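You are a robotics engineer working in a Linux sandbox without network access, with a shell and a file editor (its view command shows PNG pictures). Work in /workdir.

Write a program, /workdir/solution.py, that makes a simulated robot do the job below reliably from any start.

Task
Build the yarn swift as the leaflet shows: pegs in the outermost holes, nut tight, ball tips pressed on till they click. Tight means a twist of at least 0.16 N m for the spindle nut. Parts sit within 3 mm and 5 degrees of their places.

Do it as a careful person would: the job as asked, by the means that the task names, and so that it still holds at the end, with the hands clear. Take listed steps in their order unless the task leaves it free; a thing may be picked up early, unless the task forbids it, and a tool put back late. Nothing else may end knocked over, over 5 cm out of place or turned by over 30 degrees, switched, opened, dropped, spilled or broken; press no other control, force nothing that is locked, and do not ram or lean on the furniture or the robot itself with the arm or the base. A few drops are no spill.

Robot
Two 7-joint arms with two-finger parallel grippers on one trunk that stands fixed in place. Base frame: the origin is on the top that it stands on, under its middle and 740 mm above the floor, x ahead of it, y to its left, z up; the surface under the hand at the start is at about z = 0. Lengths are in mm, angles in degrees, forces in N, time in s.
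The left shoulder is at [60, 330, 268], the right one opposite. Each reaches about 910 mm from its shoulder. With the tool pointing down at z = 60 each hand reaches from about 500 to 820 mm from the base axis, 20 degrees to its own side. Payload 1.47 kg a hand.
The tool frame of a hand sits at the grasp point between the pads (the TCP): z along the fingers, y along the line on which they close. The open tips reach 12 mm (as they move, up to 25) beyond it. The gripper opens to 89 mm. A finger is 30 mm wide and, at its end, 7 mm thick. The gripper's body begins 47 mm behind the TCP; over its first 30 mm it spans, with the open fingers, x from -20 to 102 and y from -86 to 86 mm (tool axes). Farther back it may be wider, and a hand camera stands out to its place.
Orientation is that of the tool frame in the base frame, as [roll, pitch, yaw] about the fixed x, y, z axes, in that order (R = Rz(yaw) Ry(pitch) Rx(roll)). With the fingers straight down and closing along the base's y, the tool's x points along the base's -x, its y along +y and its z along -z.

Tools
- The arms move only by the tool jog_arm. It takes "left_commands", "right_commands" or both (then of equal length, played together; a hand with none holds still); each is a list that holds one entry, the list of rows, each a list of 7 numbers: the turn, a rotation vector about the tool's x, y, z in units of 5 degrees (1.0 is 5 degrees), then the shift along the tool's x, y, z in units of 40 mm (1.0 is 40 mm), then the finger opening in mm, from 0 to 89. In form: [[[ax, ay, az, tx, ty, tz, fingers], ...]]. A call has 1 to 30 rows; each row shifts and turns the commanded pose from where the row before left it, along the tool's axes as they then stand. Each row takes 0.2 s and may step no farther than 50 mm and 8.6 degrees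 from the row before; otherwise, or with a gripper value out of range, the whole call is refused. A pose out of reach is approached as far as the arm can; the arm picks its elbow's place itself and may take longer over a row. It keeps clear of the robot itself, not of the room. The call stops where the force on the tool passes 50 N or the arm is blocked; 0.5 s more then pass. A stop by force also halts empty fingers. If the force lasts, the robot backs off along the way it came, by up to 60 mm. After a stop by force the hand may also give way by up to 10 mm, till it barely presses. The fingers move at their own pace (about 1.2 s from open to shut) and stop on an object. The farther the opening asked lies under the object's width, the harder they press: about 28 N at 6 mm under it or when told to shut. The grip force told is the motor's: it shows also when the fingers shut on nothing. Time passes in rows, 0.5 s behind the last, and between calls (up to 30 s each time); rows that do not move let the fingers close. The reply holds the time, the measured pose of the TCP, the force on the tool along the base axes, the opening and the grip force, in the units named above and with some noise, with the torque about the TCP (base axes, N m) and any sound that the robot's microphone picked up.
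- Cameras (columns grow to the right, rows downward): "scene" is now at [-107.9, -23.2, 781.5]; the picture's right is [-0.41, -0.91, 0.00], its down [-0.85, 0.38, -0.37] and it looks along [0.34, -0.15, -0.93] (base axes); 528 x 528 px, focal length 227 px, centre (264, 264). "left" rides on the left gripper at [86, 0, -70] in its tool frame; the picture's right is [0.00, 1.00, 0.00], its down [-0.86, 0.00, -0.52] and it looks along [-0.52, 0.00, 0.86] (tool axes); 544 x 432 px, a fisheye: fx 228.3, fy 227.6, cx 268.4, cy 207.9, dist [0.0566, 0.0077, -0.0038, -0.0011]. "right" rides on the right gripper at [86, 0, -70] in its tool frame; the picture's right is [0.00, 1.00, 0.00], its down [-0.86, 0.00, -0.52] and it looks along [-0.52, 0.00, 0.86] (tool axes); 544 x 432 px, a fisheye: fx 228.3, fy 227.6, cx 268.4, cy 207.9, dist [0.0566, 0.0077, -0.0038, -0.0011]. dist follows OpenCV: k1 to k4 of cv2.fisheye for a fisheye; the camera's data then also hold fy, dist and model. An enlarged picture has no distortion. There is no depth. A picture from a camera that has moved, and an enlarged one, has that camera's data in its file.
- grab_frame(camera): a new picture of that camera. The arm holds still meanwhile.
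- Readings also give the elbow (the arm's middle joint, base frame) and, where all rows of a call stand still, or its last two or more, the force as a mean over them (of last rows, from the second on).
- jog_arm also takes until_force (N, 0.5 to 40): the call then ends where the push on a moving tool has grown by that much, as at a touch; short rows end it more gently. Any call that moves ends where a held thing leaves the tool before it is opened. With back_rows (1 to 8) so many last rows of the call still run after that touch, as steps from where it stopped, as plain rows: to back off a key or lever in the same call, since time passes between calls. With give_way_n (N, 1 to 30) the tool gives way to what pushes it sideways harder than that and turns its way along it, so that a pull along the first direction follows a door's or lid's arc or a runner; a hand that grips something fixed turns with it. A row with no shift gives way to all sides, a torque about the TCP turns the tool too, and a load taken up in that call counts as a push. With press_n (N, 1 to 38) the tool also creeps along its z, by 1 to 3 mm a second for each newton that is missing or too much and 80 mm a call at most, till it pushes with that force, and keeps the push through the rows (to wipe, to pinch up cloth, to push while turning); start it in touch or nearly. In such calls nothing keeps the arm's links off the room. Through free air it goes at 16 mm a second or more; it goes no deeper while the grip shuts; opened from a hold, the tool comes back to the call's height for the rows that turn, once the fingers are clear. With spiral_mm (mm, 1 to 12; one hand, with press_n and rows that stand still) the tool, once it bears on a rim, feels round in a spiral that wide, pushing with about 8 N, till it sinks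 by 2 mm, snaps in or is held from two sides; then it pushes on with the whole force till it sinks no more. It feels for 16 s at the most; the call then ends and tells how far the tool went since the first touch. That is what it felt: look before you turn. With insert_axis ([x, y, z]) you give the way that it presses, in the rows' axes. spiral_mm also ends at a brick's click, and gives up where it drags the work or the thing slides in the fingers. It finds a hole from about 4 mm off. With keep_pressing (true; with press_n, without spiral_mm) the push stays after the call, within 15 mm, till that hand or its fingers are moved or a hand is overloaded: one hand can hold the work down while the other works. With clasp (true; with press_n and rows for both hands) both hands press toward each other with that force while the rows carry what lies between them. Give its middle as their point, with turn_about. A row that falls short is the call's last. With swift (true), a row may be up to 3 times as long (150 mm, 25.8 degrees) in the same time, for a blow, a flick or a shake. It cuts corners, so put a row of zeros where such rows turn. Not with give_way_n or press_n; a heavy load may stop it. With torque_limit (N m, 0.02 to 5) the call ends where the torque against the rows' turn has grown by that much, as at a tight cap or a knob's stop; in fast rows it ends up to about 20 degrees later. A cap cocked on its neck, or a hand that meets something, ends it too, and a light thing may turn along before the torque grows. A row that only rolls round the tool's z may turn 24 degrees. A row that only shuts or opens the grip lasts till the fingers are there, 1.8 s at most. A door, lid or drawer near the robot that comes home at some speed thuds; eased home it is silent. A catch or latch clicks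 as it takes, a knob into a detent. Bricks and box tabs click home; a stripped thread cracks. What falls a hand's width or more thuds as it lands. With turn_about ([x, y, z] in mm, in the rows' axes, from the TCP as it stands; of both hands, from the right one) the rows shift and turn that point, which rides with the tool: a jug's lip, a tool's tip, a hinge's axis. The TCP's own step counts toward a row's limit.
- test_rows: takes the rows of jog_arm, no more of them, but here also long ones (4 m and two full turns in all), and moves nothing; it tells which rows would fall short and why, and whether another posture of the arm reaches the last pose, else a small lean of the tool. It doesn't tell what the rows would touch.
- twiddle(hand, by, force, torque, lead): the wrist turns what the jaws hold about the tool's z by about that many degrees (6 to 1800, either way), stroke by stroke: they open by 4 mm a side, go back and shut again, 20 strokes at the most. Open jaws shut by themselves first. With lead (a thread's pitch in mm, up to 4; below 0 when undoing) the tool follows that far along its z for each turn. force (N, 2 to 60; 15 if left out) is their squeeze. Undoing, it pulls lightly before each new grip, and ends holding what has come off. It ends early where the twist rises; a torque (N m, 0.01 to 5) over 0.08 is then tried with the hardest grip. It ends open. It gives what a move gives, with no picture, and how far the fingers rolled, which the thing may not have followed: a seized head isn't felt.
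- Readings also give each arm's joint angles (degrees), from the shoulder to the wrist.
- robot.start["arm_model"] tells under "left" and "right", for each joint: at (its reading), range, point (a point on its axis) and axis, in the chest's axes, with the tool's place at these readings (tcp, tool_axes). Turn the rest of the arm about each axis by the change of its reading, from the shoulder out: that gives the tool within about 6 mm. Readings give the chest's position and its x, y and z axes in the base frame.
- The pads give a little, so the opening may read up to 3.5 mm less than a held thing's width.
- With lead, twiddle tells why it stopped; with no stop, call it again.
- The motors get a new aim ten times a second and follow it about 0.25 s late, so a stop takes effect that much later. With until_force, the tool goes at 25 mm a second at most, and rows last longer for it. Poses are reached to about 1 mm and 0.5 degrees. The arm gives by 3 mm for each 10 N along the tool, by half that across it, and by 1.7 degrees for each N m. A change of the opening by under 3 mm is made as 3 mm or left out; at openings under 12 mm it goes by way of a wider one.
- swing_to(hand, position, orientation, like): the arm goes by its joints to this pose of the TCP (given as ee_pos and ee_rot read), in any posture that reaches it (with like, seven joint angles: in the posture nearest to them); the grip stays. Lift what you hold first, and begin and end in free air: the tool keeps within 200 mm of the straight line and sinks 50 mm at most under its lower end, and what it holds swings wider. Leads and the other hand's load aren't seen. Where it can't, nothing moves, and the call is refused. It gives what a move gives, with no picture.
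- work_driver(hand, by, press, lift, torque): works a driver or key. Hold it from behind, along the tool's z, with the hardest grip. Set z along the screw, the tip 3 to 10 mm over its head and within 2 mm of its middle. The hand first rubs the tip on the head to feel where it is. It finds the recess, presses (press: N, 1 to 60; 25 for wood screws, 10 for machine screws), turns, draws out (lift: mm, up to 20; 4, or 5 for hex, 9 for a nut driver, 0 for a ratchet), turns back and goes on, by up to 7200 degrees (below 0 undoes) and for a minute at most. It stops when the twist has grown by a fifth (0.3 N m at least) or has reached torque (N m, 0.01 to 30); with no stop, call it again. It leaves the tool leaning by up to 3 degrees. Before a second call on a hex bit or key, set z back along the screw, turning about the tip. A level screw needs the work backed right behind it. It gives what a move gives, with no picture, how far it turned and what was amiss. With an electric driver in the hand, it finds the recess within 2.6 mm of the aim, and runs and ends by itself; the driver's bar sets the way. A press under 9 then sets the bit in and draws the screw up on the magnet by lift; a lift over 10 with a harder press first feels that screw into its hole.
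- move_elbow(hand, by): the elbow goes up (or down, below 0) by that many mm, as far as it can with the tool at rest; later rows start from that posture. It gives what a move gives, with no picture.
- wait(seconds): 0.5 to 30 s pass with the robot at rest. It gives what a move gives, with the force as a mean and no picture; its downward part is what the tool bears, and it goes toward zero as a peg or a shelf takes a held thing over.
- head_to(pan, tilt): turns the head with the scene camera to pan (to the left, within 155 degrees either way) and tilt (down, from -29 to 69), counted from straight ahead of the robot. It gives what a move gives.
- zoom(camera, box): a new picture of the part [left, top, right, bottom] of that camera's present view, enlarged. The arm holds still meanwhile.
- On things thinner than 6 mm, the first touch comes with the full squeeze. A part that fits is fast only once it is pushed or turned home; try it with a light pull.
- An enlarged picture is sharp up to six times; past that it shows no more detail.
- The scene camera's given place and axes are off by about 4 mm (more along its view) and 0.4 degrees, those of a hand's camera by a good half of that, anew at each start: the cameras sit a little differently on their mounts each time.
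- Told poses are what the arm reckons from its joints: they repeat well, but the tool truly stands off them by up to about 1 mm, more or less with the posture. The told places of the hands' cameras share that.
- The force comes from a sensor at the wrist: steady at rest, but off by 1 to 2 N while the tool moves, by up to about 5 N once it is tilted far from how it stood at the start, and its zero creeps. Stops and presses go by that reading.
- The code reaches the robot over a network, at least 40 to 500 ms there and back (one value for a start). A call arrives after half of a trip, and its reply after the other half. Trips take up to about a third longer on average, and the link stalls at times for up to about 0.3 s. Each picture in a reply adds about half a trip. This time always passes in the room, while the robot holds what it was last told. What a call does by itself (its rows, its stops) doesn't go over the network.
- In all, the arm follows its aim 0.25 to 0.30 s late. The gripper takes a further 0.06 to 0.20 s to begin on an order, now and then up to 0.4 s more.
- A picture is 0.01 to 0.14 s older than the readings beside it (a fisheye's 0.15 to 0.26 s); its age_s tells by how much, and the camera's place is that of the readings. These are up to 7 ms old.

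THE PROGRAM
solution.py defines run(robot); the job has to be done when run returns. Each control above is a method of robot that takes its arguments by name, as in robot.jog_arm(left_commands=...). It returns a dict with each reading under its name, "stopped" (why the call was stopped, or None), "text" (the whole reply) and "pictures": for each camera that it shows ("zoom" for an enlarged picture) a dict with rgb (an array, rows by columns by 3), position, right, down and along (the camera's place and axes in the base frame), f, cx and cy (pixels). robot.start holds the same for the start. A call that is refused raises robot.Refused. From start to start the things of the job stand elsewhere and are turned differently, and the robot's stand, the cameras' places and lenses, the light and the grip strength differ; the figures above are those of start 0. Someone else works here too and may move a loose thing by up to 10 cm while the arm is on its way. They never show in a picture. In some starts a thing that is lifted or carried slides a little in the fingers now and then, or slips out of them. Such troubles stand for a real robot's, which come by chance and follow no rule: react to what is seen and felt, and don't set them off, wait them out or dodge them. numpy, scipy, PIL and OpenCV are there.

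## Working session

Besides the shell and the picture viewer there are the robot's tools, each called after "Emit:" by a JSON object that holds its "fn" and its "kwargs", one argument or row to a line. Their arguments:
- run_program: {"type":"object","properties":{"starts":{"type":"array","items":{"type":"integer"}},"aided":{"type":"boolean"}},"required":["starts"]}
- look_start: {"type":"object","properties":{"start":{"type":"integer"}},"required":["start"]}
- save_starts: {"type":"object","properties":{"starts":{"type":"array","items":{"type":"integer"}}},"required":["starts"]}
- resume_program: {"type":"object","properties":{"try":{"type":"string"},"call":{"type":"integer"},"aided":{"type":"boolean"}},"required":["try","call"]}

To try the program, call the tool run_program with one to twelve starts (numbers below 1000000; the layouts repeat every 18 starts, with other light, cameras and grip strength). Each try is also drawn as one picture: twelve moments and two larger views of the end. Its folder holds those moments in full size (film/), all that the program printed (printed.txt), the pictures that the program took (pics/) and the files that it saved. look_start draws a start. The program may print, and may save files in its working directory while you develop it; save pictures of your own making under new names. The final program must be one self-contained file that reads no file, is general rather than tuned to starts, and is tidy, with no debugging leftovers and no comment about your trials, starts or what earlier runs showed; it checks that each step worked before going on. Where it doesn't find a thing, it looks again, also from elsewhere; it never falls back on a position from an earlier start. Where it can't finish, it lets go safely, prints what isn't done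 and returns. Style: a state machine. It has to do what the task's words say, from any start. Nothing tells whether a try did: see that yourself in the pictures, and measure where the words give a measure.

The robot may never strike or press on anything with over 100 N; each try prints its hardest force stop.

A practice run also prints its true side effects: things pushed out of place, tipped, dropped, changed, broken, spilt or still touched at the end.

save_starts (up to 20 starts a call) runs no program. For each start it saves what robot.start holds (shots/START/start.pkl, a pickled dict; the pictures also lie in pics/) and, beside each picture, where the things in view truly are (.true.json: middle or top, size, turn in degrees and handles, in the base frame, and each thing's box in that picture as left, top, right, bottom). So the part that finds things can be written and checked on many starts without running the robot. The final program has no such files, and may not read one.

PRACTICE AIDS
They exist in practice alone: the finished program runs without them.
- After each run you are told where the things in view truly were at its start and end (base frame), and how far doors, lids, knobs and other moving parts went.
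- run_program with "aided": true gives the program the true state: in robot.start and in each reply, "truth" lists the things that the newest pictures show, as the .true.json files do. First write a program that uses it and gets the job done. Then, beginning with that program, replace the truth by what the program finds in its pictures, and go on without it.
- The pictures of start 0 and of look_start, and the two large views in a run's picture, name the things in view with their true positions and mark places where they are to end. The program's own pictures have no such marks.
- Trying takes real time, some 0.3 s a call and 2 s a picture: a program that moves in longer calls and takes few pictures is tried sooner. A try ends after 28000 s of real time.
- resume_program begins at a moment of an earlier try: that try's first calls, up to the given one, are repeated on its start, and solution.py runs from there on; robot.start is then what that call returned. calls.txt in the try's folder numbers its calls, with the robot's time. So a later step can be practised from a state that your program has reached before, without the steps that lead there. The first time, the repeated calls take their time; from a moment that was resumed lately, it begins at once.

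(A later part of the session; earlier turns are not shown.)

```bash
cd /workdir && wc -l src/* && cat src/00_head.py src/10_parts.py src/20_vision.py
```

```text
  109 src/00_head.py
  131 src/10_parts.py
  288 src/20_vision.py
  179 src/30_arms.py
  201 src/40_room.py
  141 src/50_plan.py
  285 src/60_job.py
 1334 total
"""Builds the yarn swift as its leaflet shows.

Lengths are in mm, angles in degrees, forces in N. A pose is a 4 x 4 matrix. A part's own frame
lies in the middle of its underside (a peg's under its collar), z up and x along a bar.
"""
import math
from collections import namedtuple
from itertools import product

import cv2
import numpy as np
from scipy.optimize import least_squares
from scipy.sparse.csgraph import dijkstra
from scipy.spatial.transform import Rotation as Rot


class Trouble(Exception):
    """A step did not go as it should."""


# ---------------------------------------------------------------- geometry

UP = np.array([0., 0., 1.])


def norm(v):
    return np.linalg.norm(v, axis=-1)


def dot(a, b):
    return np.sum(a * b, -1)


def unit(v):
    return v / np.maximum(norm(v), 1e-9)[..., None]


def wrap(deg, period=360.):
    return (deg + period / 2) % period - period / 2


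def flat(deg):
    """Level unit vector(s) at a heading."""
    a = np.radians(deg)
    return np.stack([np.cos(a), np.sin(a), np.zeros_like(a)], -1)


def heading_of(v):
    return np.degrees(np.arctan2(v[..., 1], v[..., 0]))


def frame(place=(0, 0, 0), axes=np.eye(3)):
    place, axes = np.asarray(place, float), np.asarray(axes, float)
    pose = np.zeros(np.broadcast_shapes(place.shape[:-1], axes.shape[:-2]) + (4, 4))
    pose[..., :3, :3], pose[..., :3, 3], pose[..., 3, 3] = axes, place, 1
    return pose


def upright(place, yaw=0.):
    ahead = flat(np.asarray(yaw, float))
    return frame(place, np.stack([ahead, np.cross(UP, ahead), UP + 0 * ahead], -1))


def downward(place, heading, lean=0.):
    """Tool pose: fingers down, the camera toward heading, the wrist leaning that way by lean."""
    heading, lean = np.broadcast_arrays(np.asarray(heading, float), np.radians(lean))
    ahead, c, s = flat(heading), np.cos(lean)[..., None], np.sin(lean)[..., None]
    return frame(place, np.stack([ahead * c - UP * s, flat(heading - 90), -UP * c - ahead * s], -1))


def nudge(six):
    """Pose from a shift and a rotation vector."""
    return frame(six[:3], Rot.from_rotvec(six[3:], degrees=True).as_matrix())


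def shifted(pose, by):
    return frame(pose[..., :3, 3] + by, pose[..., :3, :3])


def raised(pose, by):
    return shifted(pose, UP * by)


def carry(pose, points):
    return np.asarray(points, float) @ pose[:3, :3].T + pose[:3, 3]


def place_of(pose):
    return pose[..., :3, 3]


def yaw_of(pose):
    return heading_of(pose[..., :3, 0])


def tilt_of(pose):
    return math.degrees(math.acos(np.clip(pose[2, 2], -1, 1)))


def turn_between(a, b):
    return Rot.from_matrix(a[:3, :3].T @ b[:3, :3]).as_rotvec(degrees=True)


def between(a, b, share):
    turn = Rot.from_rotvec(turn_between(a, b) * share, degrees=True).as_matrix()
    return frame(place_of(a) + (place_of(b) - place_of(a)) * share, a[:3, :3] @ turn)


inv = np.linalg.inv


# ---------------------------------------------------------------- shapes of the parts

def ring(centre, radius):
    rim = flat(np.linspace(0, 360, int(np.clip(5 * radius, 24, 64)), endpoint=False))
    return np.asarray(centre, float) + radius * rim, np.cross(UP, rim)


def stretch(a, b, spacing=3.):
    a, b = np.asarray(a, float), np.asarray(b, float)
    count = max(2, int(norm(b - a) / spacing))
    shares = (np.arange(count)[:, None] + .5) / count
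    return a + shares * (b - a), np.tile(unit(b - a), (count, 1))


class Drum(namedtuple('Drum', 'z0 r0 z1 r1 rims', defaults=('both',))):
    """A round solid about z; rims names the ends that show as edges."""

    def edges(self, eye):
        found = [ring((0, 0, z), r) for z, r, end in ((self.z0, self.r0, 'bottom'), (self.z1, self.r1, 'top'))
                 if self.rims in ('both', end)]
        grazing = (self.r0 + (self.r1 - self.r0) * (eye[2] - self.z0) / (self.z1 - self.z0)) / max(norm(eye[:2]), 1e-6)
        if abs(grazing) < .9 and self.z1 - self.z0 > 4:
            for side in flat(heading_of(eye) + np.array([1, -1]) * math.degrees(math.acos(grazing))):
                found.append(stretch(side * self.r0 + UP * self.z0, side * self.r1 + UP * self.z1, 2.))
        return found

    def holds(self, p):
        radius = np.interp(p[..., 2], (self.z0, self.z1), (self.r0, self.r1))
        return (p[..., 2] > self.z0) & (p[..., 2] < self.z1) & (norm(p[..., :2]) < radius - .05)


class Globe(namedtuple('Globe', 'z radius')):
    """A ball, cut off at z = 0."""

    def edges(self, eye):
        view = eye - UP * self.z
        near = self.radius / norm(view)
        across = unit(np.cross(view, [.01, 1, 0]))
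        axes = np.stack([across, np.cross(unit(view), across), unit(view)])
        points, tangents = ring((0, 0, self.radius * near), self.radius * math.sqrt(1 - near ** 2))
        points = points @ axes + UP * self.z
        return [(points[points[:, 2] > 0], (tangents @ axes)[points[:, 2] > 0])]

    def holds(self, p):
        return np.zeros(p.shape[:-1], bool)


class Block(namedtuple('Block', 'x0 x1 width z0 z1')):
    """A stretch of a bar."""

    def edges(self, eye):
        half = self.width / 2
        found = [stretch((self.x0, y, z), (self.x1, y, z)) for y in (-half, half) for z in (self.z0, self.z1)]
        return found + [stretch((x, -half, self.z1), (x, half, self.z1), 1.5) for x in (self.x0, self.x1)]

    def holds(self, p):
        return ((p[..., 0] > self.x0) & (p[..., 0] < self.x1) & (abs(p[..., 1]) < self.width / 2)
                & (p[..., 2] > self.z0) & (p[..., 2] < self.z1))


class Bore(namedtuple('Bore', 'x z radius')):
    """The mouth of a hole."""

    def edges(self, eye):
        return [ring((self.x, 0, self.z), self.radius)]

    def holds(self, p):
        return np.zeros(p.shape[:-1], bool)


class Notch(namedtuple('Notch', 'width z')):
    """The two upper edges of a notch across a bar."""

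    def edges(self, eye):
        half = self.width / 2
        return [stretch((x, 3 - half, self.z), (x, half - 3, self.z), 1.) for x in (-half - .5, half + .5)]

    def holds(self, p):
        return np.zeros(p.shape[:-1], bool)


def bar(length, width, height, notch_up):
    if not notch_up:
        return [Block(-length / 2, length / 2, width, 0, height), Bore(0, height, 5.15)]
    notch = width / 2 + .5
    return [Block(-length / 2, -notch, width, 0, height), Block(notch, length / 2, width, 0, height),
            Block(-notch, notch, width, 0, height / 2), Bore(0, height / 2, 5.15)]


def bored(height, side, face, hole):
    """The top of a turned part: its chamfer and its countersunk hole."""
    return [Drum(height - 1, side, height, face, 'top'), Bore(0, height, hole + 1), Bore(0, height - 1, hole)]


SPINDLE_TOP = 115.
SPINDLE = [Drum(95, 4.09, SPINDLE_TOP - 1.5, 4.09, 'none'), Drum(SPINDLE_TOP - 1.5, 4.09, SPINDLE_TOP, 3.05, 'top')]
PEG_TOP, PEG_STEM, PEG_RADIUS = 101.5, 16., 200.
RACK_PLACES = (-84., -28., 28., 84.)

# The room that a thing takes: length, width, lowest and highest z. A round thing has no length.
Kind = namedtuple('Kind', 'patch length width bottom top solids')
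KINDS = {
    'base': Kind('foot', 300, 40, 0, 22, bar(300, 40, 22, True)[:3]),
    'foot': Kind('foot', 300, 40, 0, 22, bar(300, 40, 22, False)),
    'lower arm': Kind('arm', 440, 34, 0, 18, bar(440, 34, 18, True)),
    'upper arm': Kind('arm', 440, 34, 0, 18, bar(440, 34, 18, False)),
    'spacer': Kind('spacer', 0, 45, 0, 40, [Drum(0, 22.4, 12, 22, 'bottom'), Drum(12, 22, 39, 17.2, 'none')]
                   + bored(40, 17.2, 16.3, 4.5)),
    'washer': Kind('washer', 0, 32, 0, 8, [Drum(0, 16, 7, 16)] + bored(8, 16, 15.55, 4.45)),
    'nut': Kind('nut', 0, 29, 0, 14, bored(14, 14.5, 14.1, 4.3)),
    'ball': Kind('ball', 0, 28, 0, 24, [Globe(10, 13.9)]),
    'peg': Kind(None, 0, 14, -PEG_STEM, PEG_TOP,
                [Drum(0, 14.2, 3.8, 14.2), Drum(6, 7, 91.3, 7, 'top'), Drum(91.3, 4, PEG_TOP - 2, 4, 'none'),
                 Drum(PEG_TOP - 2, 4, PEG_TOP, 2.9, 'top')]),
    'rack': Kind('rack', 232, 50, 0, 22, None),
    'leaflet': Kind('leaflet', 430, 10, 0, 263, None),
}
# What lies on the table at the start, by its look from afar.
KIT = {'arm': ('lower arm', 'upper arm'), 'foot': ('base', 'foot'), 'leaflet': ('leaflet',), 'rack': ('rack',),
       'spacer': ('spacer',), 'washer': ('washer',) * 2, 'nut': ('nut',), 'ball': ('ball',) * 4}


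class Part:
    def __init__(self, name, pose):
        self.name, self.pose, self.fitted = name, pose, False

    @property
    def kind(self):
        return KINDS[self.name]


# ---------------------------------------------------------------- pictures

# Colours as log(R/G), log(G/B) and log(G) against the table's: (middle, spread).
COLOURS = {
    'table': ((0, 0, -.1), (.09, .09, .7)),
    'white': ((.17, .2, .7), (.08, .09, .3)),
    'paper': ((.2, .27, .45), (.08, .1, .35)),
    'pine': ((.32, .48, .5), (.09, .14, .3)),
    'walnut': ((.42, .32, -.3), (.12, .11, .45)),
    'oak': ((.4, .52, -.15), (.1, .13, .4)),
    'cherry': ((.68, .52, -.4), (.13, .18, .5)),
    'red': ((1.08, .24, -.7), (.22, .14, .6)),
    'brass': ((.45, 1.15, -.1), (.17, .35, .6)),
}
TO_TONES = np.array([[1, 0, 0], [-1, 1, 1], [0, -1, 0]], np.float32)


def sample(image, pixels):
    """The image at pixel places of any shape; NaN outside of it."""
    spots = pixels.reshape(-1, pixels.shape[-2], 2).astype(np.float32)
    found = cv2.remap(image, spots, None, cv2.INTER_LINEAR, borderValue=(np.nan,) * 4)
    return found.reshape(pixels.shape[:-1] + image.shape[2:])


class Picture:
    """A pinhole picture, its camera's told pose and the correction of that pose."""

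    def __init__(self, data, mount=np.eye(4), gripper=None):
        self.gripper = gripper
        axes = np.stack([data['right'], data['down'], data['along']], 1)
        self.told = frame(data['position'], Rot.from_matrix(axes).as_matrix())
        self.pose = self.told @ mount
        self.focal, self.centre = data['f'], np.array([data['cx'], data['cy']]) - .5
        self.rgb = np.asarray(data['rgb'], np.float32)

    def project(self, points):
        local = (points - place_of(self.pose)) @ self.pose[:3, :3]
        return self.focal * local[..., :2] / np.maximum(local[..., 2:], 1e-3) + self.centre

    def scale(self, point):
        """Pixels per mm at a point."""
        return self.focal / ((point - place_of(self.pose)) @ self.pose[:3, 2])

    def hides(self, points):
        """Which points lie behind the fingers or the body of the camera's own gripper."""
        if self.gripper is None:
            return np.zeros(len(points), bool)
        tool, opening, reach = self.gripper
        points, eye = carry(inv(tool), points), carry(inv(tool), place_of(self.pose))
        x, y, z = np.moveaxis(eye + (points - eye)[:, None] * np.linspace(.3, 1, 60)[:, None], -1, 0)
        out = abs(y) - opening / 2
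        finger = (abs(x) < 16) & (z < reach + 1) & (out > -.5) & (out < np.interp(z, (-30, -5, reach), (45, 14, 9)))
        return np.any(finger | (x < 21) & (z < -45), 1)

    def tones(self, blur):
        return np.log(cv2.GaussianBlur(self.rgb, (0, 0), blur) + 6) @ TO_TONES

    def table_tone(self):
        """The tone of the blue table top, which serves as the white balance."""
        tones = self.tones(2)[::4, ::4].reshape(-1, 3)
        warmth = tones[:, 0] + tones[:, 1]
        return np.median(tones[warmth < np.percentile(warmth, 8) + .13], 0)

    def slopes(self, blur):
        """Structure tensor (xx, xy, yy) of the colour, with light and shade counting less."""
        image = np.log(cv2.GaussianBlur(self.rgb, (0, 0), blur) + 20) @ TO_TONES
        image *= np.float32([1, 1, .4]) * blur
        dy, dx = np.gradient(image, axis=(0, 1))
        return np.stack([(dx * dx).sum(2), (dx * dy).sum(2), (dy * dy).sum(2)], 2)


def likeness(tones, *colours):
    """How much each tone looks like one of the colours, from 0 to 1."""
    miss = np.min([np.sum(((tones - COLOURS[c][0]) / COLOURS[c][1]) ** 2, -1) for c in colours], 0)
    return np.nan_to_num(1 / (1 + (miss / 5) ** 3)).astype(np.float32)


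# ---------------------------------------------------------------- finding things from afar

# Seen from above at a height: a rectangle, or a disc (no width), of some colours on the table.
Patch = namedtuple('Patch', 'colours height length width')
PATCHES = {
    'foot': Patch(('walnut',), 18, 300, 40),
    'arm': Patch(('pine',), 15, 440, 34),
    'rack': Patch(('oak', 'cherry'), 20, 232, 50),
    'leaflet': Patch(('paper',), 0, 420, 10),
    'spacer': Patch(('cherry',), 20, 40, 0),
    'washer': Patch(('white',), 6, 32, 0),
    'nut': Patch(('brass',), 8, 26, 0),
    'ball': Patch(('red',), 12, 26, 0),
}
CELL = 2.5
Sighting = namedtuple('Sighting', 'score pose')


def patch_points(kind):
    """Sample points inside a thing's patch and around it."""
    _, _, length, width = PATCHES[kind]
    if not width:
        rim = flat(np.arange(0, 360, 22.5))[:, :2]
        return (np.vstack([rim * length * .27, rim * length * .38]),
                np.vstack([rim * (length * .62 + 4), rim * (length * .62 + 8)]))
    along = np.linspace(4 - length / 2, length / 2 - 4, 16)
    ends = [(s * (length / 2 + gap), 0) for s in (1, -1) for gap in (6, 9, 12, 16)]
    if kind == 'leaflet':
        return np.array([(x, 5) for x in along]), np.array([(x, -9) for x in along] + ends)
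    inside = [(x, s * (width / 2 - 5)) for x in along for s in (1, -1)]
    return np.array(inside), np.array([(x, s * (width / 2 + 9)) for x in along for s in (1, -1)] + ends)


def sight(picture, kind, count):
    """The best places of a kind of thing in a picture from high up."""
    colours, height, length, width = PATCHES[kind]
    eye = place_of(picture.pose)
    corner = np.array([-300., eye[1] - 700])
    cells = np.stack(np.meshgrid(np.arange(450), np.arange(560), indexing='ij'), -1)
    ground = np.dstack([corner + CELL * cells, np.full(cells.shape[:2], height)])
    tones = sample(picture.tones(.8), picture.project(ground)) - picture.table_tone()
    own = likeness(tones, *colours)
    around = likeness(tones, 'table', *(('cherry',) if kind == 'rack' else ()))
    inside, outside = patch_points(kind)

    def rate(spots, yaws):
        turns = upright((0, 0, 0), yaws)[:, :2, :2] / CELL
        means = [np.nan_to_num(sample(image, (spots[:, None] + points @ turns.transpose(0, 2, 1))[..., ::-1])).mean(1)
                 for image, points in ((own, inside), (around, outside))]
        return means[0] * means[1]

    step = 2 if width else 1
    seeds = np.argwhere(cv2.blur(own, (5, 5))[::step, ::step] > .25)[:30000] * step
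    if not len(seeds):
        return []
    yaws = [0] if not width else np.arange(-140, -39, 3) if kind == 'leaflet' else np.arange(0, 180, 3)
    scores = np.array([rate(seeds, np.full(len(seeds), yaw)) for yaw in yaws])
    best, found = scores.max(0), []
    fine = np.stack(np.meshgrid(*[np.linspace(-3, 3, 13)] * 2, np.linspace(-3, 3, 13) if width else [0]), -1)
    while len(found) < count and best.max() > .15:
        i = best.argmax()
        trials = fine.reshape(-1, 3) + [*seeds[i], yaws[scores[:, i].argmax()]]
        rates = rate(trials[:, :2], trials[:, 2])
        x, y, yaw = trials[rates >= rates.max() * .97].mean(0)
        pose = upright([*(corner + CELL * np.array([x, y])), 0], yaw)
        found.append(Sighting(float(rates.max()), pose))
        local = abs((seeds - [x, y]) * CELL @ pose[:2, :2])
        best[(local[:, 0] < length * .7) & (local[:, 1] < (width or length) * .7)] = 0
    return found


def table_sides(pictures):
    """The y of the table's right and left edge, as far as the pictures show it."""
    ys = np.arange(-1300., 1300, 10)
    ground = np.stack(np.meshgrid(np.arange(0., 700, 10), ys, [0.]), -1)[:, :, 0]
    blue = np.max([likeness(sample(p.tones(.8), p.project(ground)) - p.table_tone(), 'table') for p in pictures], 0)
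    rows = ys[np.sum(blue > .6, 1) >= 8]
    if not len(rows):
        raise Trouble('the table is not in view')
    return rows.min(), rows.max()


# ---------------------------------------------------------------- measuring from near by

def outline(solids, pose, eye):
    """Points on the edges that an eye sees of a body, and their directions, in its own frame."""
    eye = carry(inv(pose), eye)
    points, tangents = (np.vstack(v) for v in zip(*(e for s in solids for e in s.edges(eye))))
    rays = points[:, None] + unit(eye - points)[:, None] * np.geomspace(1.2, 110, 22)[:, None]
    seen = ~np.any([s.holds(rays).any(1) for s in solids], 0)
    return points[seen], tangents[seen]


def edge_strength(slopes, pixels, normals):
    xx, xy, yy = np.moveaxis(sample(slopes, pixels), -1, 0)
    u, v = normals[..., 0], normals[..., 1]
    across = np.maximum(xx * u * u + 2 * xy * u * v + yy * v * v, 0)
    return np.sqrt(across) - np.sqrt(np.maximum(xx + yy - across, 0))


class Trace:
    """A body's outline in one picture, and the picture's edges next to it."""
    MARGIN = 6

    def __init__(self, picture, solids, pose):
        self.picture = picture
        points, tangents = outline(solids, pose, place_of(picture.pose))
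        pixels = picture.project(carry(pose, points))
        inside = np.all((pixels > self.MARGIN) & (pixels < len(picture.rgb) - self.MARGIN), 1)
        inside &= ~picture.hides(carry(pose, points))
        self.points, self.pixels = points[inside], pixels[inside]
        ahead = picture.project(carry(pose, self.points + .1 * tangents[inside])) - self.pixels
        self.normals = unit(ahead[:, ::-1] * [1, -1])
        self.scale = picture.scale(carry(pose, self.points))

    def snap(self, slopes, span):
        """Takes for each point the strongest edge within span mm across the outline."""
        offsets = np.linspace(-span, span, 33)
        steps = self.normals[:, None] * (self.scale[:, None] * offsets)[..., None]
        strength = np.nan_to_num(edge_strength(slopes, self.pixels[:, None] + steps, self.normals[:, None]))
        peaks = np.zeros_like(strength)
        middle = strength[:, 1:-1]
        peaks[:, 1:-1] = middle * ((middle >= strength[:, 2:]) & (middle >= strength[:, :-2]))
        rows, best = np.arange(len(peaks)), (peaks * (1 - .6 * (offsets / span) ** 2)).argmax(1)
        self.edges = self.pixels + steps[rows, best]
        self.weights = np.clip(peaks[rows, best] / .02 - .2, 0, 1)

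    def misses(self, pose):
        pixels = self.picture.project(carry(pose, self.points))
        return np.sum((pixels - self.edges) * self.normals, 1) / self.scale


Fit = namedtuple('Fit', 'pose support traces')


def fit(pictures, solids, guess, spread, search):
    """Lays a body's outline on the edges in the pictures.

    spread tells how far the pose may be off, as shift and turn in the guess's own axes. The
    shifts up to search (by axis) are tried out first. support is the share of the outline found.
    """
    spread, six = np.array(spread, float), np.zeros(6)
    free = spread > 0
    traces = [Trace(p, solids, guess) for p in pictures]
    if min(len(t.points) for t in traces) < 12:
        return Fit(guess, 0., traces)
    step = max(.5, max(search) / 20)
    grid = np.stack(np.meshgrid(*[np.arange(-(s // step), s // step + 1) * step for s in search]), -1).reshape(-1, 3)
    score = 0
    for t in traces:
        few = slice(None, None, 1 + len(t.points) // 250)
        pixels = t.picture.project(carry(guess, t.points[few] + grid[:, None]))
        blur = max(1.2, .8 * step * np.median(t.scale))
        strength = np.nan_to_num(edge_strength(t.picture.slopes(blur), pixels, t.normals[few]))
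        score = score + (strength / (abs(strength) + .04)).mean(1)
    six[:3] = grid[np.argmax(score)]
    slopes = [p.slopes(1.5) for p in pictures]

    def pose_at(values):
        six[free] = values
        return guess @ nudge(six)

    def residuals(values):
        pose = pose_at(values)
        return np.concatenate([t.weights * t.misses(pose) for t in traces] + [.25 * values / spread[free]])

    pose = guess @ nudge(six)
    for span in (2.5, 1.6, 1., .7):
        traces = [Trace(p, solids, pose) for p in pictures]
        if min(len(t.points) for t in traces) < 12:
            return Fit(guess, 0., traces)
        for t, s in zip(traces, slopes):
            t.snap(s, span)
        pose = pose_at(least_squares(residuals, six[free], loss='cauchy', f_scale=span / 4, max_nfev=12).x)
    support = min(np.mean(t.weights * (abs(t.misses(pose)) < .5)) for t in traces)
    return Fit(pose, float(support), traces)


def shows(picture, solids, pose):
    """The share of a body's outline that the picture shows at a pose."""
    trace = Trace(picture, solids, pose)
    if len(trace.points) < 12:
        return 0.
    trace.snap(picture.slopes(1.5), 1.5)
    return float(np.mean(trace.weights * (abs(trace.misses(pose)) < 1.2)))


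def fit_mount(pictures, solids, guess):
    """Corrects a camera's place on its hand from pictures of one body: the correction and the body's pose."""
    spread = np.array([2.5] * 3 + [.25] * 3 + [30, 30, .3, 5])
    values = np.zeros(10)

    def pose_at(v):
        for picture in pictures:
            picture.pose = picture.told @ nudge(v[:6])
        return guess @ upright(v[6:9], v[9])

    def residuals(v):
        pose = pose_at(v)
        return np.concatenate([t.weights * t.misses(pose) for t in traces] + [.5 * v / spread])

    for search in (10, 2):
        pose = pose_at(values)
        fits = [fit([p], solids, pose, (5, 5, 1.5, 0, 0, 2), (search, search, 0)) for p in pictures]
        traces = [f.traces[0] for f in fits if f.support > .35]
        if len(traces) < 3:
            raise Trouble('the spindle is not seen well enough to check the camera')
        values = least_squares(residuals, values, loss='soft_l1', f_scale=.25, max_nfev=30).x
    return nudge(values[:6]), pose_at(values)
```

```bash
cd /workdir && cat src/30_arms.py src/40_room.py
```

```text
# ---------------------------------------------------------------- the arms

class Chain:
    """One arm's joints, built from the model that the robot gives."""

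    def __init__(self, model, chest):
        self.at = np.array(model['at'])
        self.limits = np.array(model['range'])
        self.points = np.array(model['point']) + chest
        self.axes = unit(np.array(model['axis']))
        self.tcp = np.array(model['tcp']) + chest
        self.tool = Rot.from_matrix(np.array(model['tool_axes']).T).as_matrix()
        self.shoulder = self.points[0]
        points, axes, tool = (v[0] for v in self.forward(np.zeros((1, 7))))
        self.signs = np.sign([axes[0, 2], axes[4, 2], axes[6, 2]])
        self.upper, self.fore = points[3] - points[1], points[4] - points[3]
        self.wrist = place_of(tool) - points[4]

    def forward(self, q):
        """Joint points, joint axes and tool poses for rows of joint angles."""
        turn, shift = np.tile(np.eye(3), (len(q), 1, 1)), np.zeros((len(q), 3))
        points, axes = [], []
        for j in range(7):
            points.append(turn @ self.points[j] + shift)
            axes.append(turn @ self.axes[j])
            step = Rot.from_rotvec(np.outer(q[:, j] - self.at[j], self.axes[j]), degrees=True)
            turn = turn @ step.as_matrix()
            shift = points[-1] - turn @ self.points[j]
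        return np.stack(points, 1), np.stack(axes, 1), frame(turn @ self.tcp + shift, turn @ self.tool)

    def inverse(self, poses):
        """Joint angles with the elbow upright for tool poses, and which of them are in reach."""
        poses = np.reshape(poses, (-1, 4, 4))
        z = poses[:, :3, 2]
        upper, fore = norm(self.upper), norm(self.fore)
        hub = place_of(poses) - self.wrist[2] * z - self.shoulder
        out = unit(hub * [1, 1, 0])
        side = unit(out - z * dot(out, z)[:, None])
        for _ in range(8):
            wrist = hub + self.wrist[0] * side
            ahead, span = np.sign(dot(wrist, out)), np.maximum(norm(wrist), 1.)
            azimuth = heading_of(wrist * ahead[:, None])
            rise = np.arctan2(norm(wrist[:, :2]) * ahead, wrist[:, 2])
            a, b = (np.arccos(np.clip((m * m + span ** 2 - n * n) / (2 * m * span), -1, 1))
                    for m, n in ((upper, fore), (fore, upper)))
            pitch = rise + b - math.atan2(self.fore[0], self.fore[2])
            axis = flat(azimuth) * np.sin(pitch)[:, None] + UP * np.cos(pitch)[:, None]
            normal = flat(azimuth + 90)
            hinge = np.cross(axis, z)
            hinge = unit(hinge * np.sign(dot(hinge, normal))[:, None] + 1e-3 * normal)
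            before, side = side, unit(np.cross(z, hinge))

        def angle(start, end, about):
            return np.degrees(np.arctan2(dot(np.cross(start, end), about), dot(start, end)))

        shoulder = np.degrees(rise - a - math.atan2(self.upper[0], self.upper[2]))
        q = np.stack([azimuth * self.signs[0], shoulder, 0 * azimuth, np.degrees(pitch) - shoulder,
                      angle(normal, hinge, axis) * self.signs[1], angle(axis, z, hinge),
                      angle(side, poses[:, :3, 0], z) * self.signs[2]], 1)
        ok = (span < upper + fore - 12) & (span > 90) & (norm(side - before) < .01)
        ok &= np.all((q > self.limits[:, 0] + 4) & (q < self.limits[:, 1] - 4), 1)
        return q, ok


def tip_reach(opening):
    """How far the fingertips stand beyond the TCP."""
    return float(np.interp(opening, (22, 32, 45, 60, 75, 89), (25, 24.7, 23.5, 20.9, 17, 12)))


class Hand:
    """An arm with its gripper and camera. aim is the pose that the motors were last given."""

    def __init__(self, robot, name, readings):
        self.robot, self.name, self.readings = robot, name, readings
        self.chain = Chain(robot.start['arm_model'][name], np.array(robot.start['chest position']))
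        lens = robot.start['pictures'][name]
        self.eye = inv(self.pose) @ Picture(lens).told
        self.lens = np.array([[lens['f'], 0, lens['cx']], [0, lens['fy'], lens['cy']], [0, 0, 1]])
        self.distortion, self.picture_size = np.array(lens['dist'], float), lens['rgb'].shape[1::-1]
        self.mount, self.calibrated = np.eye(4), False
        self.aim, self.opening = self.pose, min(self.width, 89.)
        self.load, self.load_pose = None, None

    def reading(self, what):
        return np.array(self.readings[f'{self.name}_{what}'], float)

    @property
    def pose(self):
        return frame(self.reading('ee_pos'), Rot.from_euler('xyz', self.reading('ee_rot'), degrees=True).as_matrix())

    @property
    def joints(self):
        return self.reading('joint angles')

    @property
    def width(self):
        return float(self.reading('width'))

    def call(self, control, **arguments):
        try:
            reply = getattr(self.robot, control)(**arguments)
        except self.robot.Refused as refusal:
            raise Trouble(f'{control} was refused: {refusal}') from refusal
        self.readings.update({key: value for key, value in reply.items() if key != 'pictures'})
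        return reply

    def jog(self, poses, **options):
        """One row to each of the poses. Tells why the call stopped early, if it did."""
        rows = [[*(turn_between(a, b) / 5), *(place_of(inv(a) @ b) / 40), self.opening]
                for a, b in zip([self.aim, *poses], poses)]
        stopped = self.call('jog_arm', **{f'{self.name}_commands': [np.array(rows).tolist()]}, **options)['stopped']
        if 'press_n' in options:
            self.aim = self.pose
        elif stopped:
            way = unit(place_of(poses[-1]) - place_of(self.aim))
            self.aim = shifted(self.aim, way * dot(way, place_of(self.pose) - place_of(self.aim)))
        else:
            self.aim = poses[-1]
        if norm(place_of(self.aim) - place_of(self.pose)) > 8:
            self.aim = self.pose
            return stopped or 'fell short'
        return stopped

    def glide(self, goal, step=30., **options):
        """Moves in a straight line, by step mm a row. Tells why it stopped early, if it did."""
        count = math.ceil(max(norm(place_of(goal) - place_of(self.aim)) / step,
                              norm(turn_between(self.aim, goal)) / min(step / 2, 7), 1e-3))
        poses = [between(self.aim, goal, (k + 1) / count) for k in range(count)]
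        for first in range(0, count, 30):
            stopped = self.jog(poses[first:first + 30], **options)
            if stopped:
                return stopped
        return None

    def move(self, goal, step=30., **options):
        stopped = self.glide(goal, step, **options)
        if stopped:
            raise Trouble(f'the {self.name} hand was stopped: {stopped}')

    def home_in(self, goal, tolerance=.35):
        """Comes down on a pose, again and again with the miss taken out, as the joints have play."""
        aim = goal
        for _ in range(3):
            self.move(raised(aim, 8))
            self.jog([raised(aim, 4), aim])
            miss = place_of(goal) - place_of(self.pose)
            if norm(miss[:2]) < tolerance:
                break
            aim = shifted(aim, .7 * miss)

    def swing(self, goal, joints):
        angles = Rot.from_matrix(goal[:3, :3]).as_euler('xyz', degrees=True)
        stopped = self.call('swing_to', hand=self.name, position=place_of(goal).tolist(),
                            orientation=angles.tolist(), like=joints.tolist())['stopped']
        self.aim = self.pose if stopped else goal
        if stopped:
            raise Trouble(f'the {self.name} arm was stopped: {stopped}')

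    def set_fingers(self, opening):
        self.opening = float(np.clip(opening, 0, 89))
        for _ in range(3):
            before = self.width
            self.jog([self.aim] * 2)
            if abs(self.width - self.opening) < 2 or abs(self.width - before) < .5 or self.reading('finger_force') > 15:
                break

    def look(self, point, radius):
        """An enlarged picture of what lies within radius of a point."""
        local = carry(inv(self.pose @ self.eye), point)
        middle = cv2.fisheye.distortPoints(local[None, None, :2] / max(local[2], 1.), self.lens, self.distortion)[0, 0]
        half = int(np.clip(self.lens[0, 0] * radius / norm(local), 36, 140))
        corner = np.clip(middle - half, 0, np.array(self.picture_size) - 2 * half).astype(int)
        return self.zoom([*corner.tolist(), *(corner + 2 * half).tolist()])

    def zoom(self, box):
        data = self.call('zoom', camera=self.name, box=box)['pictures']['zoom']
        return Picture(data, self.mount, (self.pose, self.width, tip_reach(self.width)))


# ---------------------------------------------------------------- keeping clear of things

# A box about a pose; radius rounds its upright edges outward and pad all of them.
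Obstacle = namedtuple('Obstacle', 'pose half radius pad', defaults=(0., 0.))
TABLE_NEAR, TABLE_FAR, WALL_GAP = -45., 750., 85.
LEAFLET_SLANT, LEAFLET_LEAN = 305., 30.


def post(x, y, radius, bottom, top):
    return Obstacle(frame((x, y, (bottom + top) / 2)), (0, 0, (top - bottom) / 2), radius)


MAST = [post(0, 0, 52, 0, 98), Obstacle(nudge([-72, 0, 450, 0, -4.6, 0]), (0, 0, 380), 34.)]


def obstacles_of(name, pose):
    kind = KINDS[name]
    if name == 'leaflet':
        sheet = pose @ nudge([0, 0, 0, -LEAFLET_LEAN, 0, 0]) @ frame((0, 0, LEAFLET_SLANT / 2))
        return [Obstacle(sheet, (kind.length / 2, 2, LEAFLET_SLANT / 2)),
                Obstacle(pose @ frame((0, 230, kind.top / 2)), (kind.length / 2, 80, kind.top / 2))]
    middle, half = pose @ frame((0, 0, (kind.bottom + kind.top) / 2)), (kind.top - kind.bottom) / 2
    if not kind.length:
        return [Obstacle(middle, (0, 0, half), kind.width / 2)]
    found = [Obstacle(middle, (kind.length / 2, kind.width / 2, half))]
    if name == 'base':
        found.append(Obstacle(pose @ frame((0, 0, SPINDLE_TOP / 2)), (0, 0, SPINDLE_TOP / 2), 4.))
    return found


def gaps(obstacles, balls):
    """The least distance between the obstacles and each row of balls (x, y, z, radius)."""
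    centres = balls[..., :3].reshape(-1, 3).T
    least = np.full(centres.shape[1], 999.)
    for o in obstacles:
        x, y, z = abs(o.pose[:3, :3].T @ (centres - place_of(o.pose)[:, None])) - np.reshape(o.half, (3, 1))
        side = np.sqrt(np.maximum(x, 0) ** 2 + np.maximum(y, 0) ** 2) + np.minimum(np.maximum(x, y), 0) - o.radius
        gap = np.sqrt(np.maximum(side, 0) ** 2 + np.maximum(z, 0) ** 2) + np.minimum(np.maximum(side, z), 0)
        least = np.minimum(least, gap - o.pad)
    return (least.reshape(balls.shape[:-1]) - balls[..., 3]).min(-1)


def placed(poses, balls):
    """Balls given in a frame, at each of that frame's poses."""
    centres = balls[:, :3] @ np.swapaxes(poses[..., :3, :3], -1, -2) + place_of(poses)[..., None, :]
    return np.concatenate([centres, np.broadcast_to(balls[:, 3:], centres.shape[:-1] + (1,))], -1)


def part_balls(name):
    kind = KINDS[name]
    if kind.length:
        end = (kind.length - kind.width) / 2 + 4
        return np.array([(x, 0, kind.top / 2, kind.width / 2) for x in np.linspace(-end, end, int(end / 10))])
    heights = np.arange(kind.bottom + 7, kind.top, 14) if name == 'peg' else [kind.top / 2]
    return np.array([(0, 0, z, kind.width / 2) for z in heights])


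def gripper_balls(opening):
    pad, tip, knuckle = opening / 2, tip_reach(opening), 33 + .43 * opening
    half = [(x, pad + 3.5, tip - 4, 4) for x in (-11, 0, 11)]
    half += [(x, pad + 6, tip - back, 6.5) for x in (-9, 9) for back in (15, 27)]
    half += [(0, pad + 16, -14, 15), (0, knuckle, -34, 16), (0, 28, -64, 20), (0, 16, -112, 34), (-34, 8, -92, 20)]
    middle = [(0, 0, -66, 19), (50, 0, -80, 18), (86, 0, -72, 20), (0, 0, -160, 44)]
    return np.array(half + [(x, -y, z, r) for x, y, z, r in half] + middle)


def arm_balls(chain, q):
    """Balls along the upper arm and along the rest of the arm, and the tool's poses."""
    points, axes, tool = chain.forward(q)
    shoulder, top, elbow, wrist, hub = (points[:, j] for j in (1, 2, 3, 4, 6))
    fore = unit(axes[:, 4] * np.sign(dot(axes[:, 4], wrist - elbow))[:, None])

    def stack(*balls):
        return np.stack([np.c_[centre, np.full(len(q), radius)] for centre, radius in balls], 1)

    upper = stack((shoulder, 68), *((shoulder + (top - shoulder) * share, 62) for share in (.25, .5, .75)))
    rest = stack((elbow, 80), *((wrist - fore * back, 56) for back in (280, 210, 140, 70)), (wrist, 60),
                 (hub, 44), (hub - tool[:, :3, 2] * 50, 48), (hub - tool[:, :3, 2] * 97, 56))
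    return upper, rest, tool


class Room:
    """What stands where, and ways for the arms between it."""
    MARGIN = 25.

    def __init__(self, hands):
        self.hands, self.parts = hands, []
        self.table_sides = None

    def named(self, *names):
        return [part for part in self.parts if part.name in names]

    def take_stock(self, pictures, built):
        """Finds everything that is not built in yet."""
        parts = list(built)
        for patch, names in KIT.items():
            names = list(names)
            same = [part for part in built if part.kind.patch == patch]
            for part in same:
                names.remove(part.name)
            mounted = [o for part in same for o in obstacles_of(part.name, part.pose)]
            sightings = []
            for picture in pictures if names else ():
                for s in sight(picture, patch, len(KIT[patch]) + 2):
                    ray = np.linspace(place_of(s.pose), place_of(picture.pose), 60)
                    if gaps(mounted, np.c_[ray, np.full(60, 6)]) > 0:
                        sightings.append(s)
            sightings.sort(key=lambda s: -s.score)
            for name in names:
                taken = self.columns() + [o for part in parts for o in obstacles_of(part.name, part.pose)]
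                free = [s for s in sightings if gaps(taken, np.array([[*place_of(s.pose)[:2], 3, 6]])) > 0]
                if not free:
                    raise Trouble(f'the {name} was not found')
                parts.append(Part(name, free[0].pose))
        rack = next(part for part in parts if part.name == 'rack')
        self.parts = parts + [Part('peg', rack.pose @ frame((x, 0, 22))) for x in RACK_PLACES]
        if not built:
            leaflet, = self.named('leaflet')
            near, far = sorted(self.named('base', 'foot'), key=lambda p: norm(place_of(p.pose - leaflet.pose)))
            near.name, far.name = 'base', 'foot'

    def walls(self):
        return [Obstacle(frame((0, self.table_sides[0] - WALL_GAP - 500, 0)), (2000, 500, 2000)),
                Obstacle(frame((TABLE_FAR + WALL_GAP + 500, 0, 0)), (500, 2000, 2000))]

    def columns(self):
        return [post(*hand.chain.shoulder[:2], 64, 0, 290) for hand in self.hands]

    def obstacles(self, hand, without=()):
        """Everything that a hand's arm has to keep clear of, but the table."""
        found = self.walls() + MAST + self.columns()
        for other in self.hands:
            if other is not hand:
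                upper, rest, tool = arm_balls(other.chain, other.joints[None])
                balls = np.vstack([upper[0], rest[0], placed(tool[0], gripper_balls(other.opening)[-8:])])
                found += [Obstacle(frame(ball[:3]), (0, 0, 0), 0., ball[3] + 15) for ball in balls]
        return found + [o for part in self.parts if part is not hand.load and part not in without
                        for o in obstacles_of(part.name, part.pose)]

    def clearance(self, hand, q, obstacles, tool_balls):
        """How far the arm, with these balls at its tool, keeps from the obstacles and from itself."""
        upper, rest, tool = arm_balls(hand.chain, q)
        carried = placed(tool, tool_balls)
        apart = norm(carried[:, :, None, :3] - upper[:, None, :, :3]) - carried[:, :, None, 3] - upper[:, None, :, 3]
        return np.minimum.reduce([gaps(obstacles, np.hstack([rest, carried])), apart.min((1, 2)),
                                  gaps(self.walls(), upper) + self.MARGIN])

    def route(self, hand, start, goal, obstacles, tool_balls):
        """Joint angles to swing through, one after the other, from start to goal; or None."""
        obstacles = obstacles + [Obstacle(frame((0, 0, -500)), (2000, 2000, 500))]
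        ends = hand.chain.forward(np.stack([start, goal]))[2]
        vias = [raised(end, by) for end in ends for by in (40, 90, 150, 220)]
        foot = hand.chain.shoulder * [1, 1, 0]
        for share in (0, .5, 1):
            pose = hand.chain.forward((start + (goal - start) * share)[None])[2][0]
            out = unit(place_of(pose) * [1, 1, 0] - foot)
            vias += [frame(foot + out * radius + UP * z, pose[:3, :3])
                     for radius in (240, 340, 440) for z in (200, 290, 380)]
        q, ok = hand.chain.inverse(np.array(vias))
        q = q[ok]
        nodes = np.vstack([start, goal, q[self.clearance(hand, q, obstacles, tool_balls) > self.MARGIN]])
        allowed = np.minimum(self.clearance(hand, nodes, obstacles, tool_balls) - 3, self.MARGIN)
        cost = norm((nodes[:, None] - nodes) * [1, 1, 1, .7, .3, .3, .3]) + 25
        clear = set()
        while True:
            before = dijkstra(cost, indices=0, return_predecessors=True)[1]
            if before[1] < 0:
                return None
            path = [1]
            while path[0]:
                path.insert(0, before[path[0]])
            for a, b in set(zip(path, path[1:])) - clear:
                shares = np.linspace(0, 1, 6 + int(abs(nodes[b] - nodes[a]).max() / 2))
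                line = nodes[a] + shares[:, None] * (nodes[b] - nodes[a])
                gone = np.r_[0, np.cumsum(norm(np.diff(place_of(hand.chain.forward(line)[2]), axis=0)))]
                needed = np.minimum(np.minimum(allowed[a] + .1 * gone, allowed[b] + .1 * (gone[-1] - gone)), self.MARGIN)
                if np.any(self.clearance(hand, line, obstacles, tool_balls) < needed):
                    cost[a, b] = cost[b, a] = 0
                    break
                clear.add((a, b))
            else:
                return nodes[path[1:]]

    def travel(self, hand, goal):
        """Swings a hand, with what it holds, to a pose in free air."""
        q, ok = hand.chain.inverse(goal)
        balls = gripper_balls(hand.width)
        if hand.load:
            balls = np.vstack([balls, placed(hand.load_pose, part_balls(hand.load.name))])
        path = self.route(hand, hand.joints, q[0], self.obstacles(hand), balls) if ok[0] else None
        if path is None:
            raise Trouble(f'the {hand.name} hand has no free way to {place_of(goal).round()}')
        stops = []
        for a, b in zip([hand.joints, *path], path):
            count = 1 + int(abs(b - a)[0] / 75)
            stops += [a + (b - a) * (k + 1) / count for k in range(count)]
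        for joints in stops[:-1]:
            hand.swing(hand.chain.forward(joints[None])[2][0], joints)
        hand.swing(goal, stops[-1])
```

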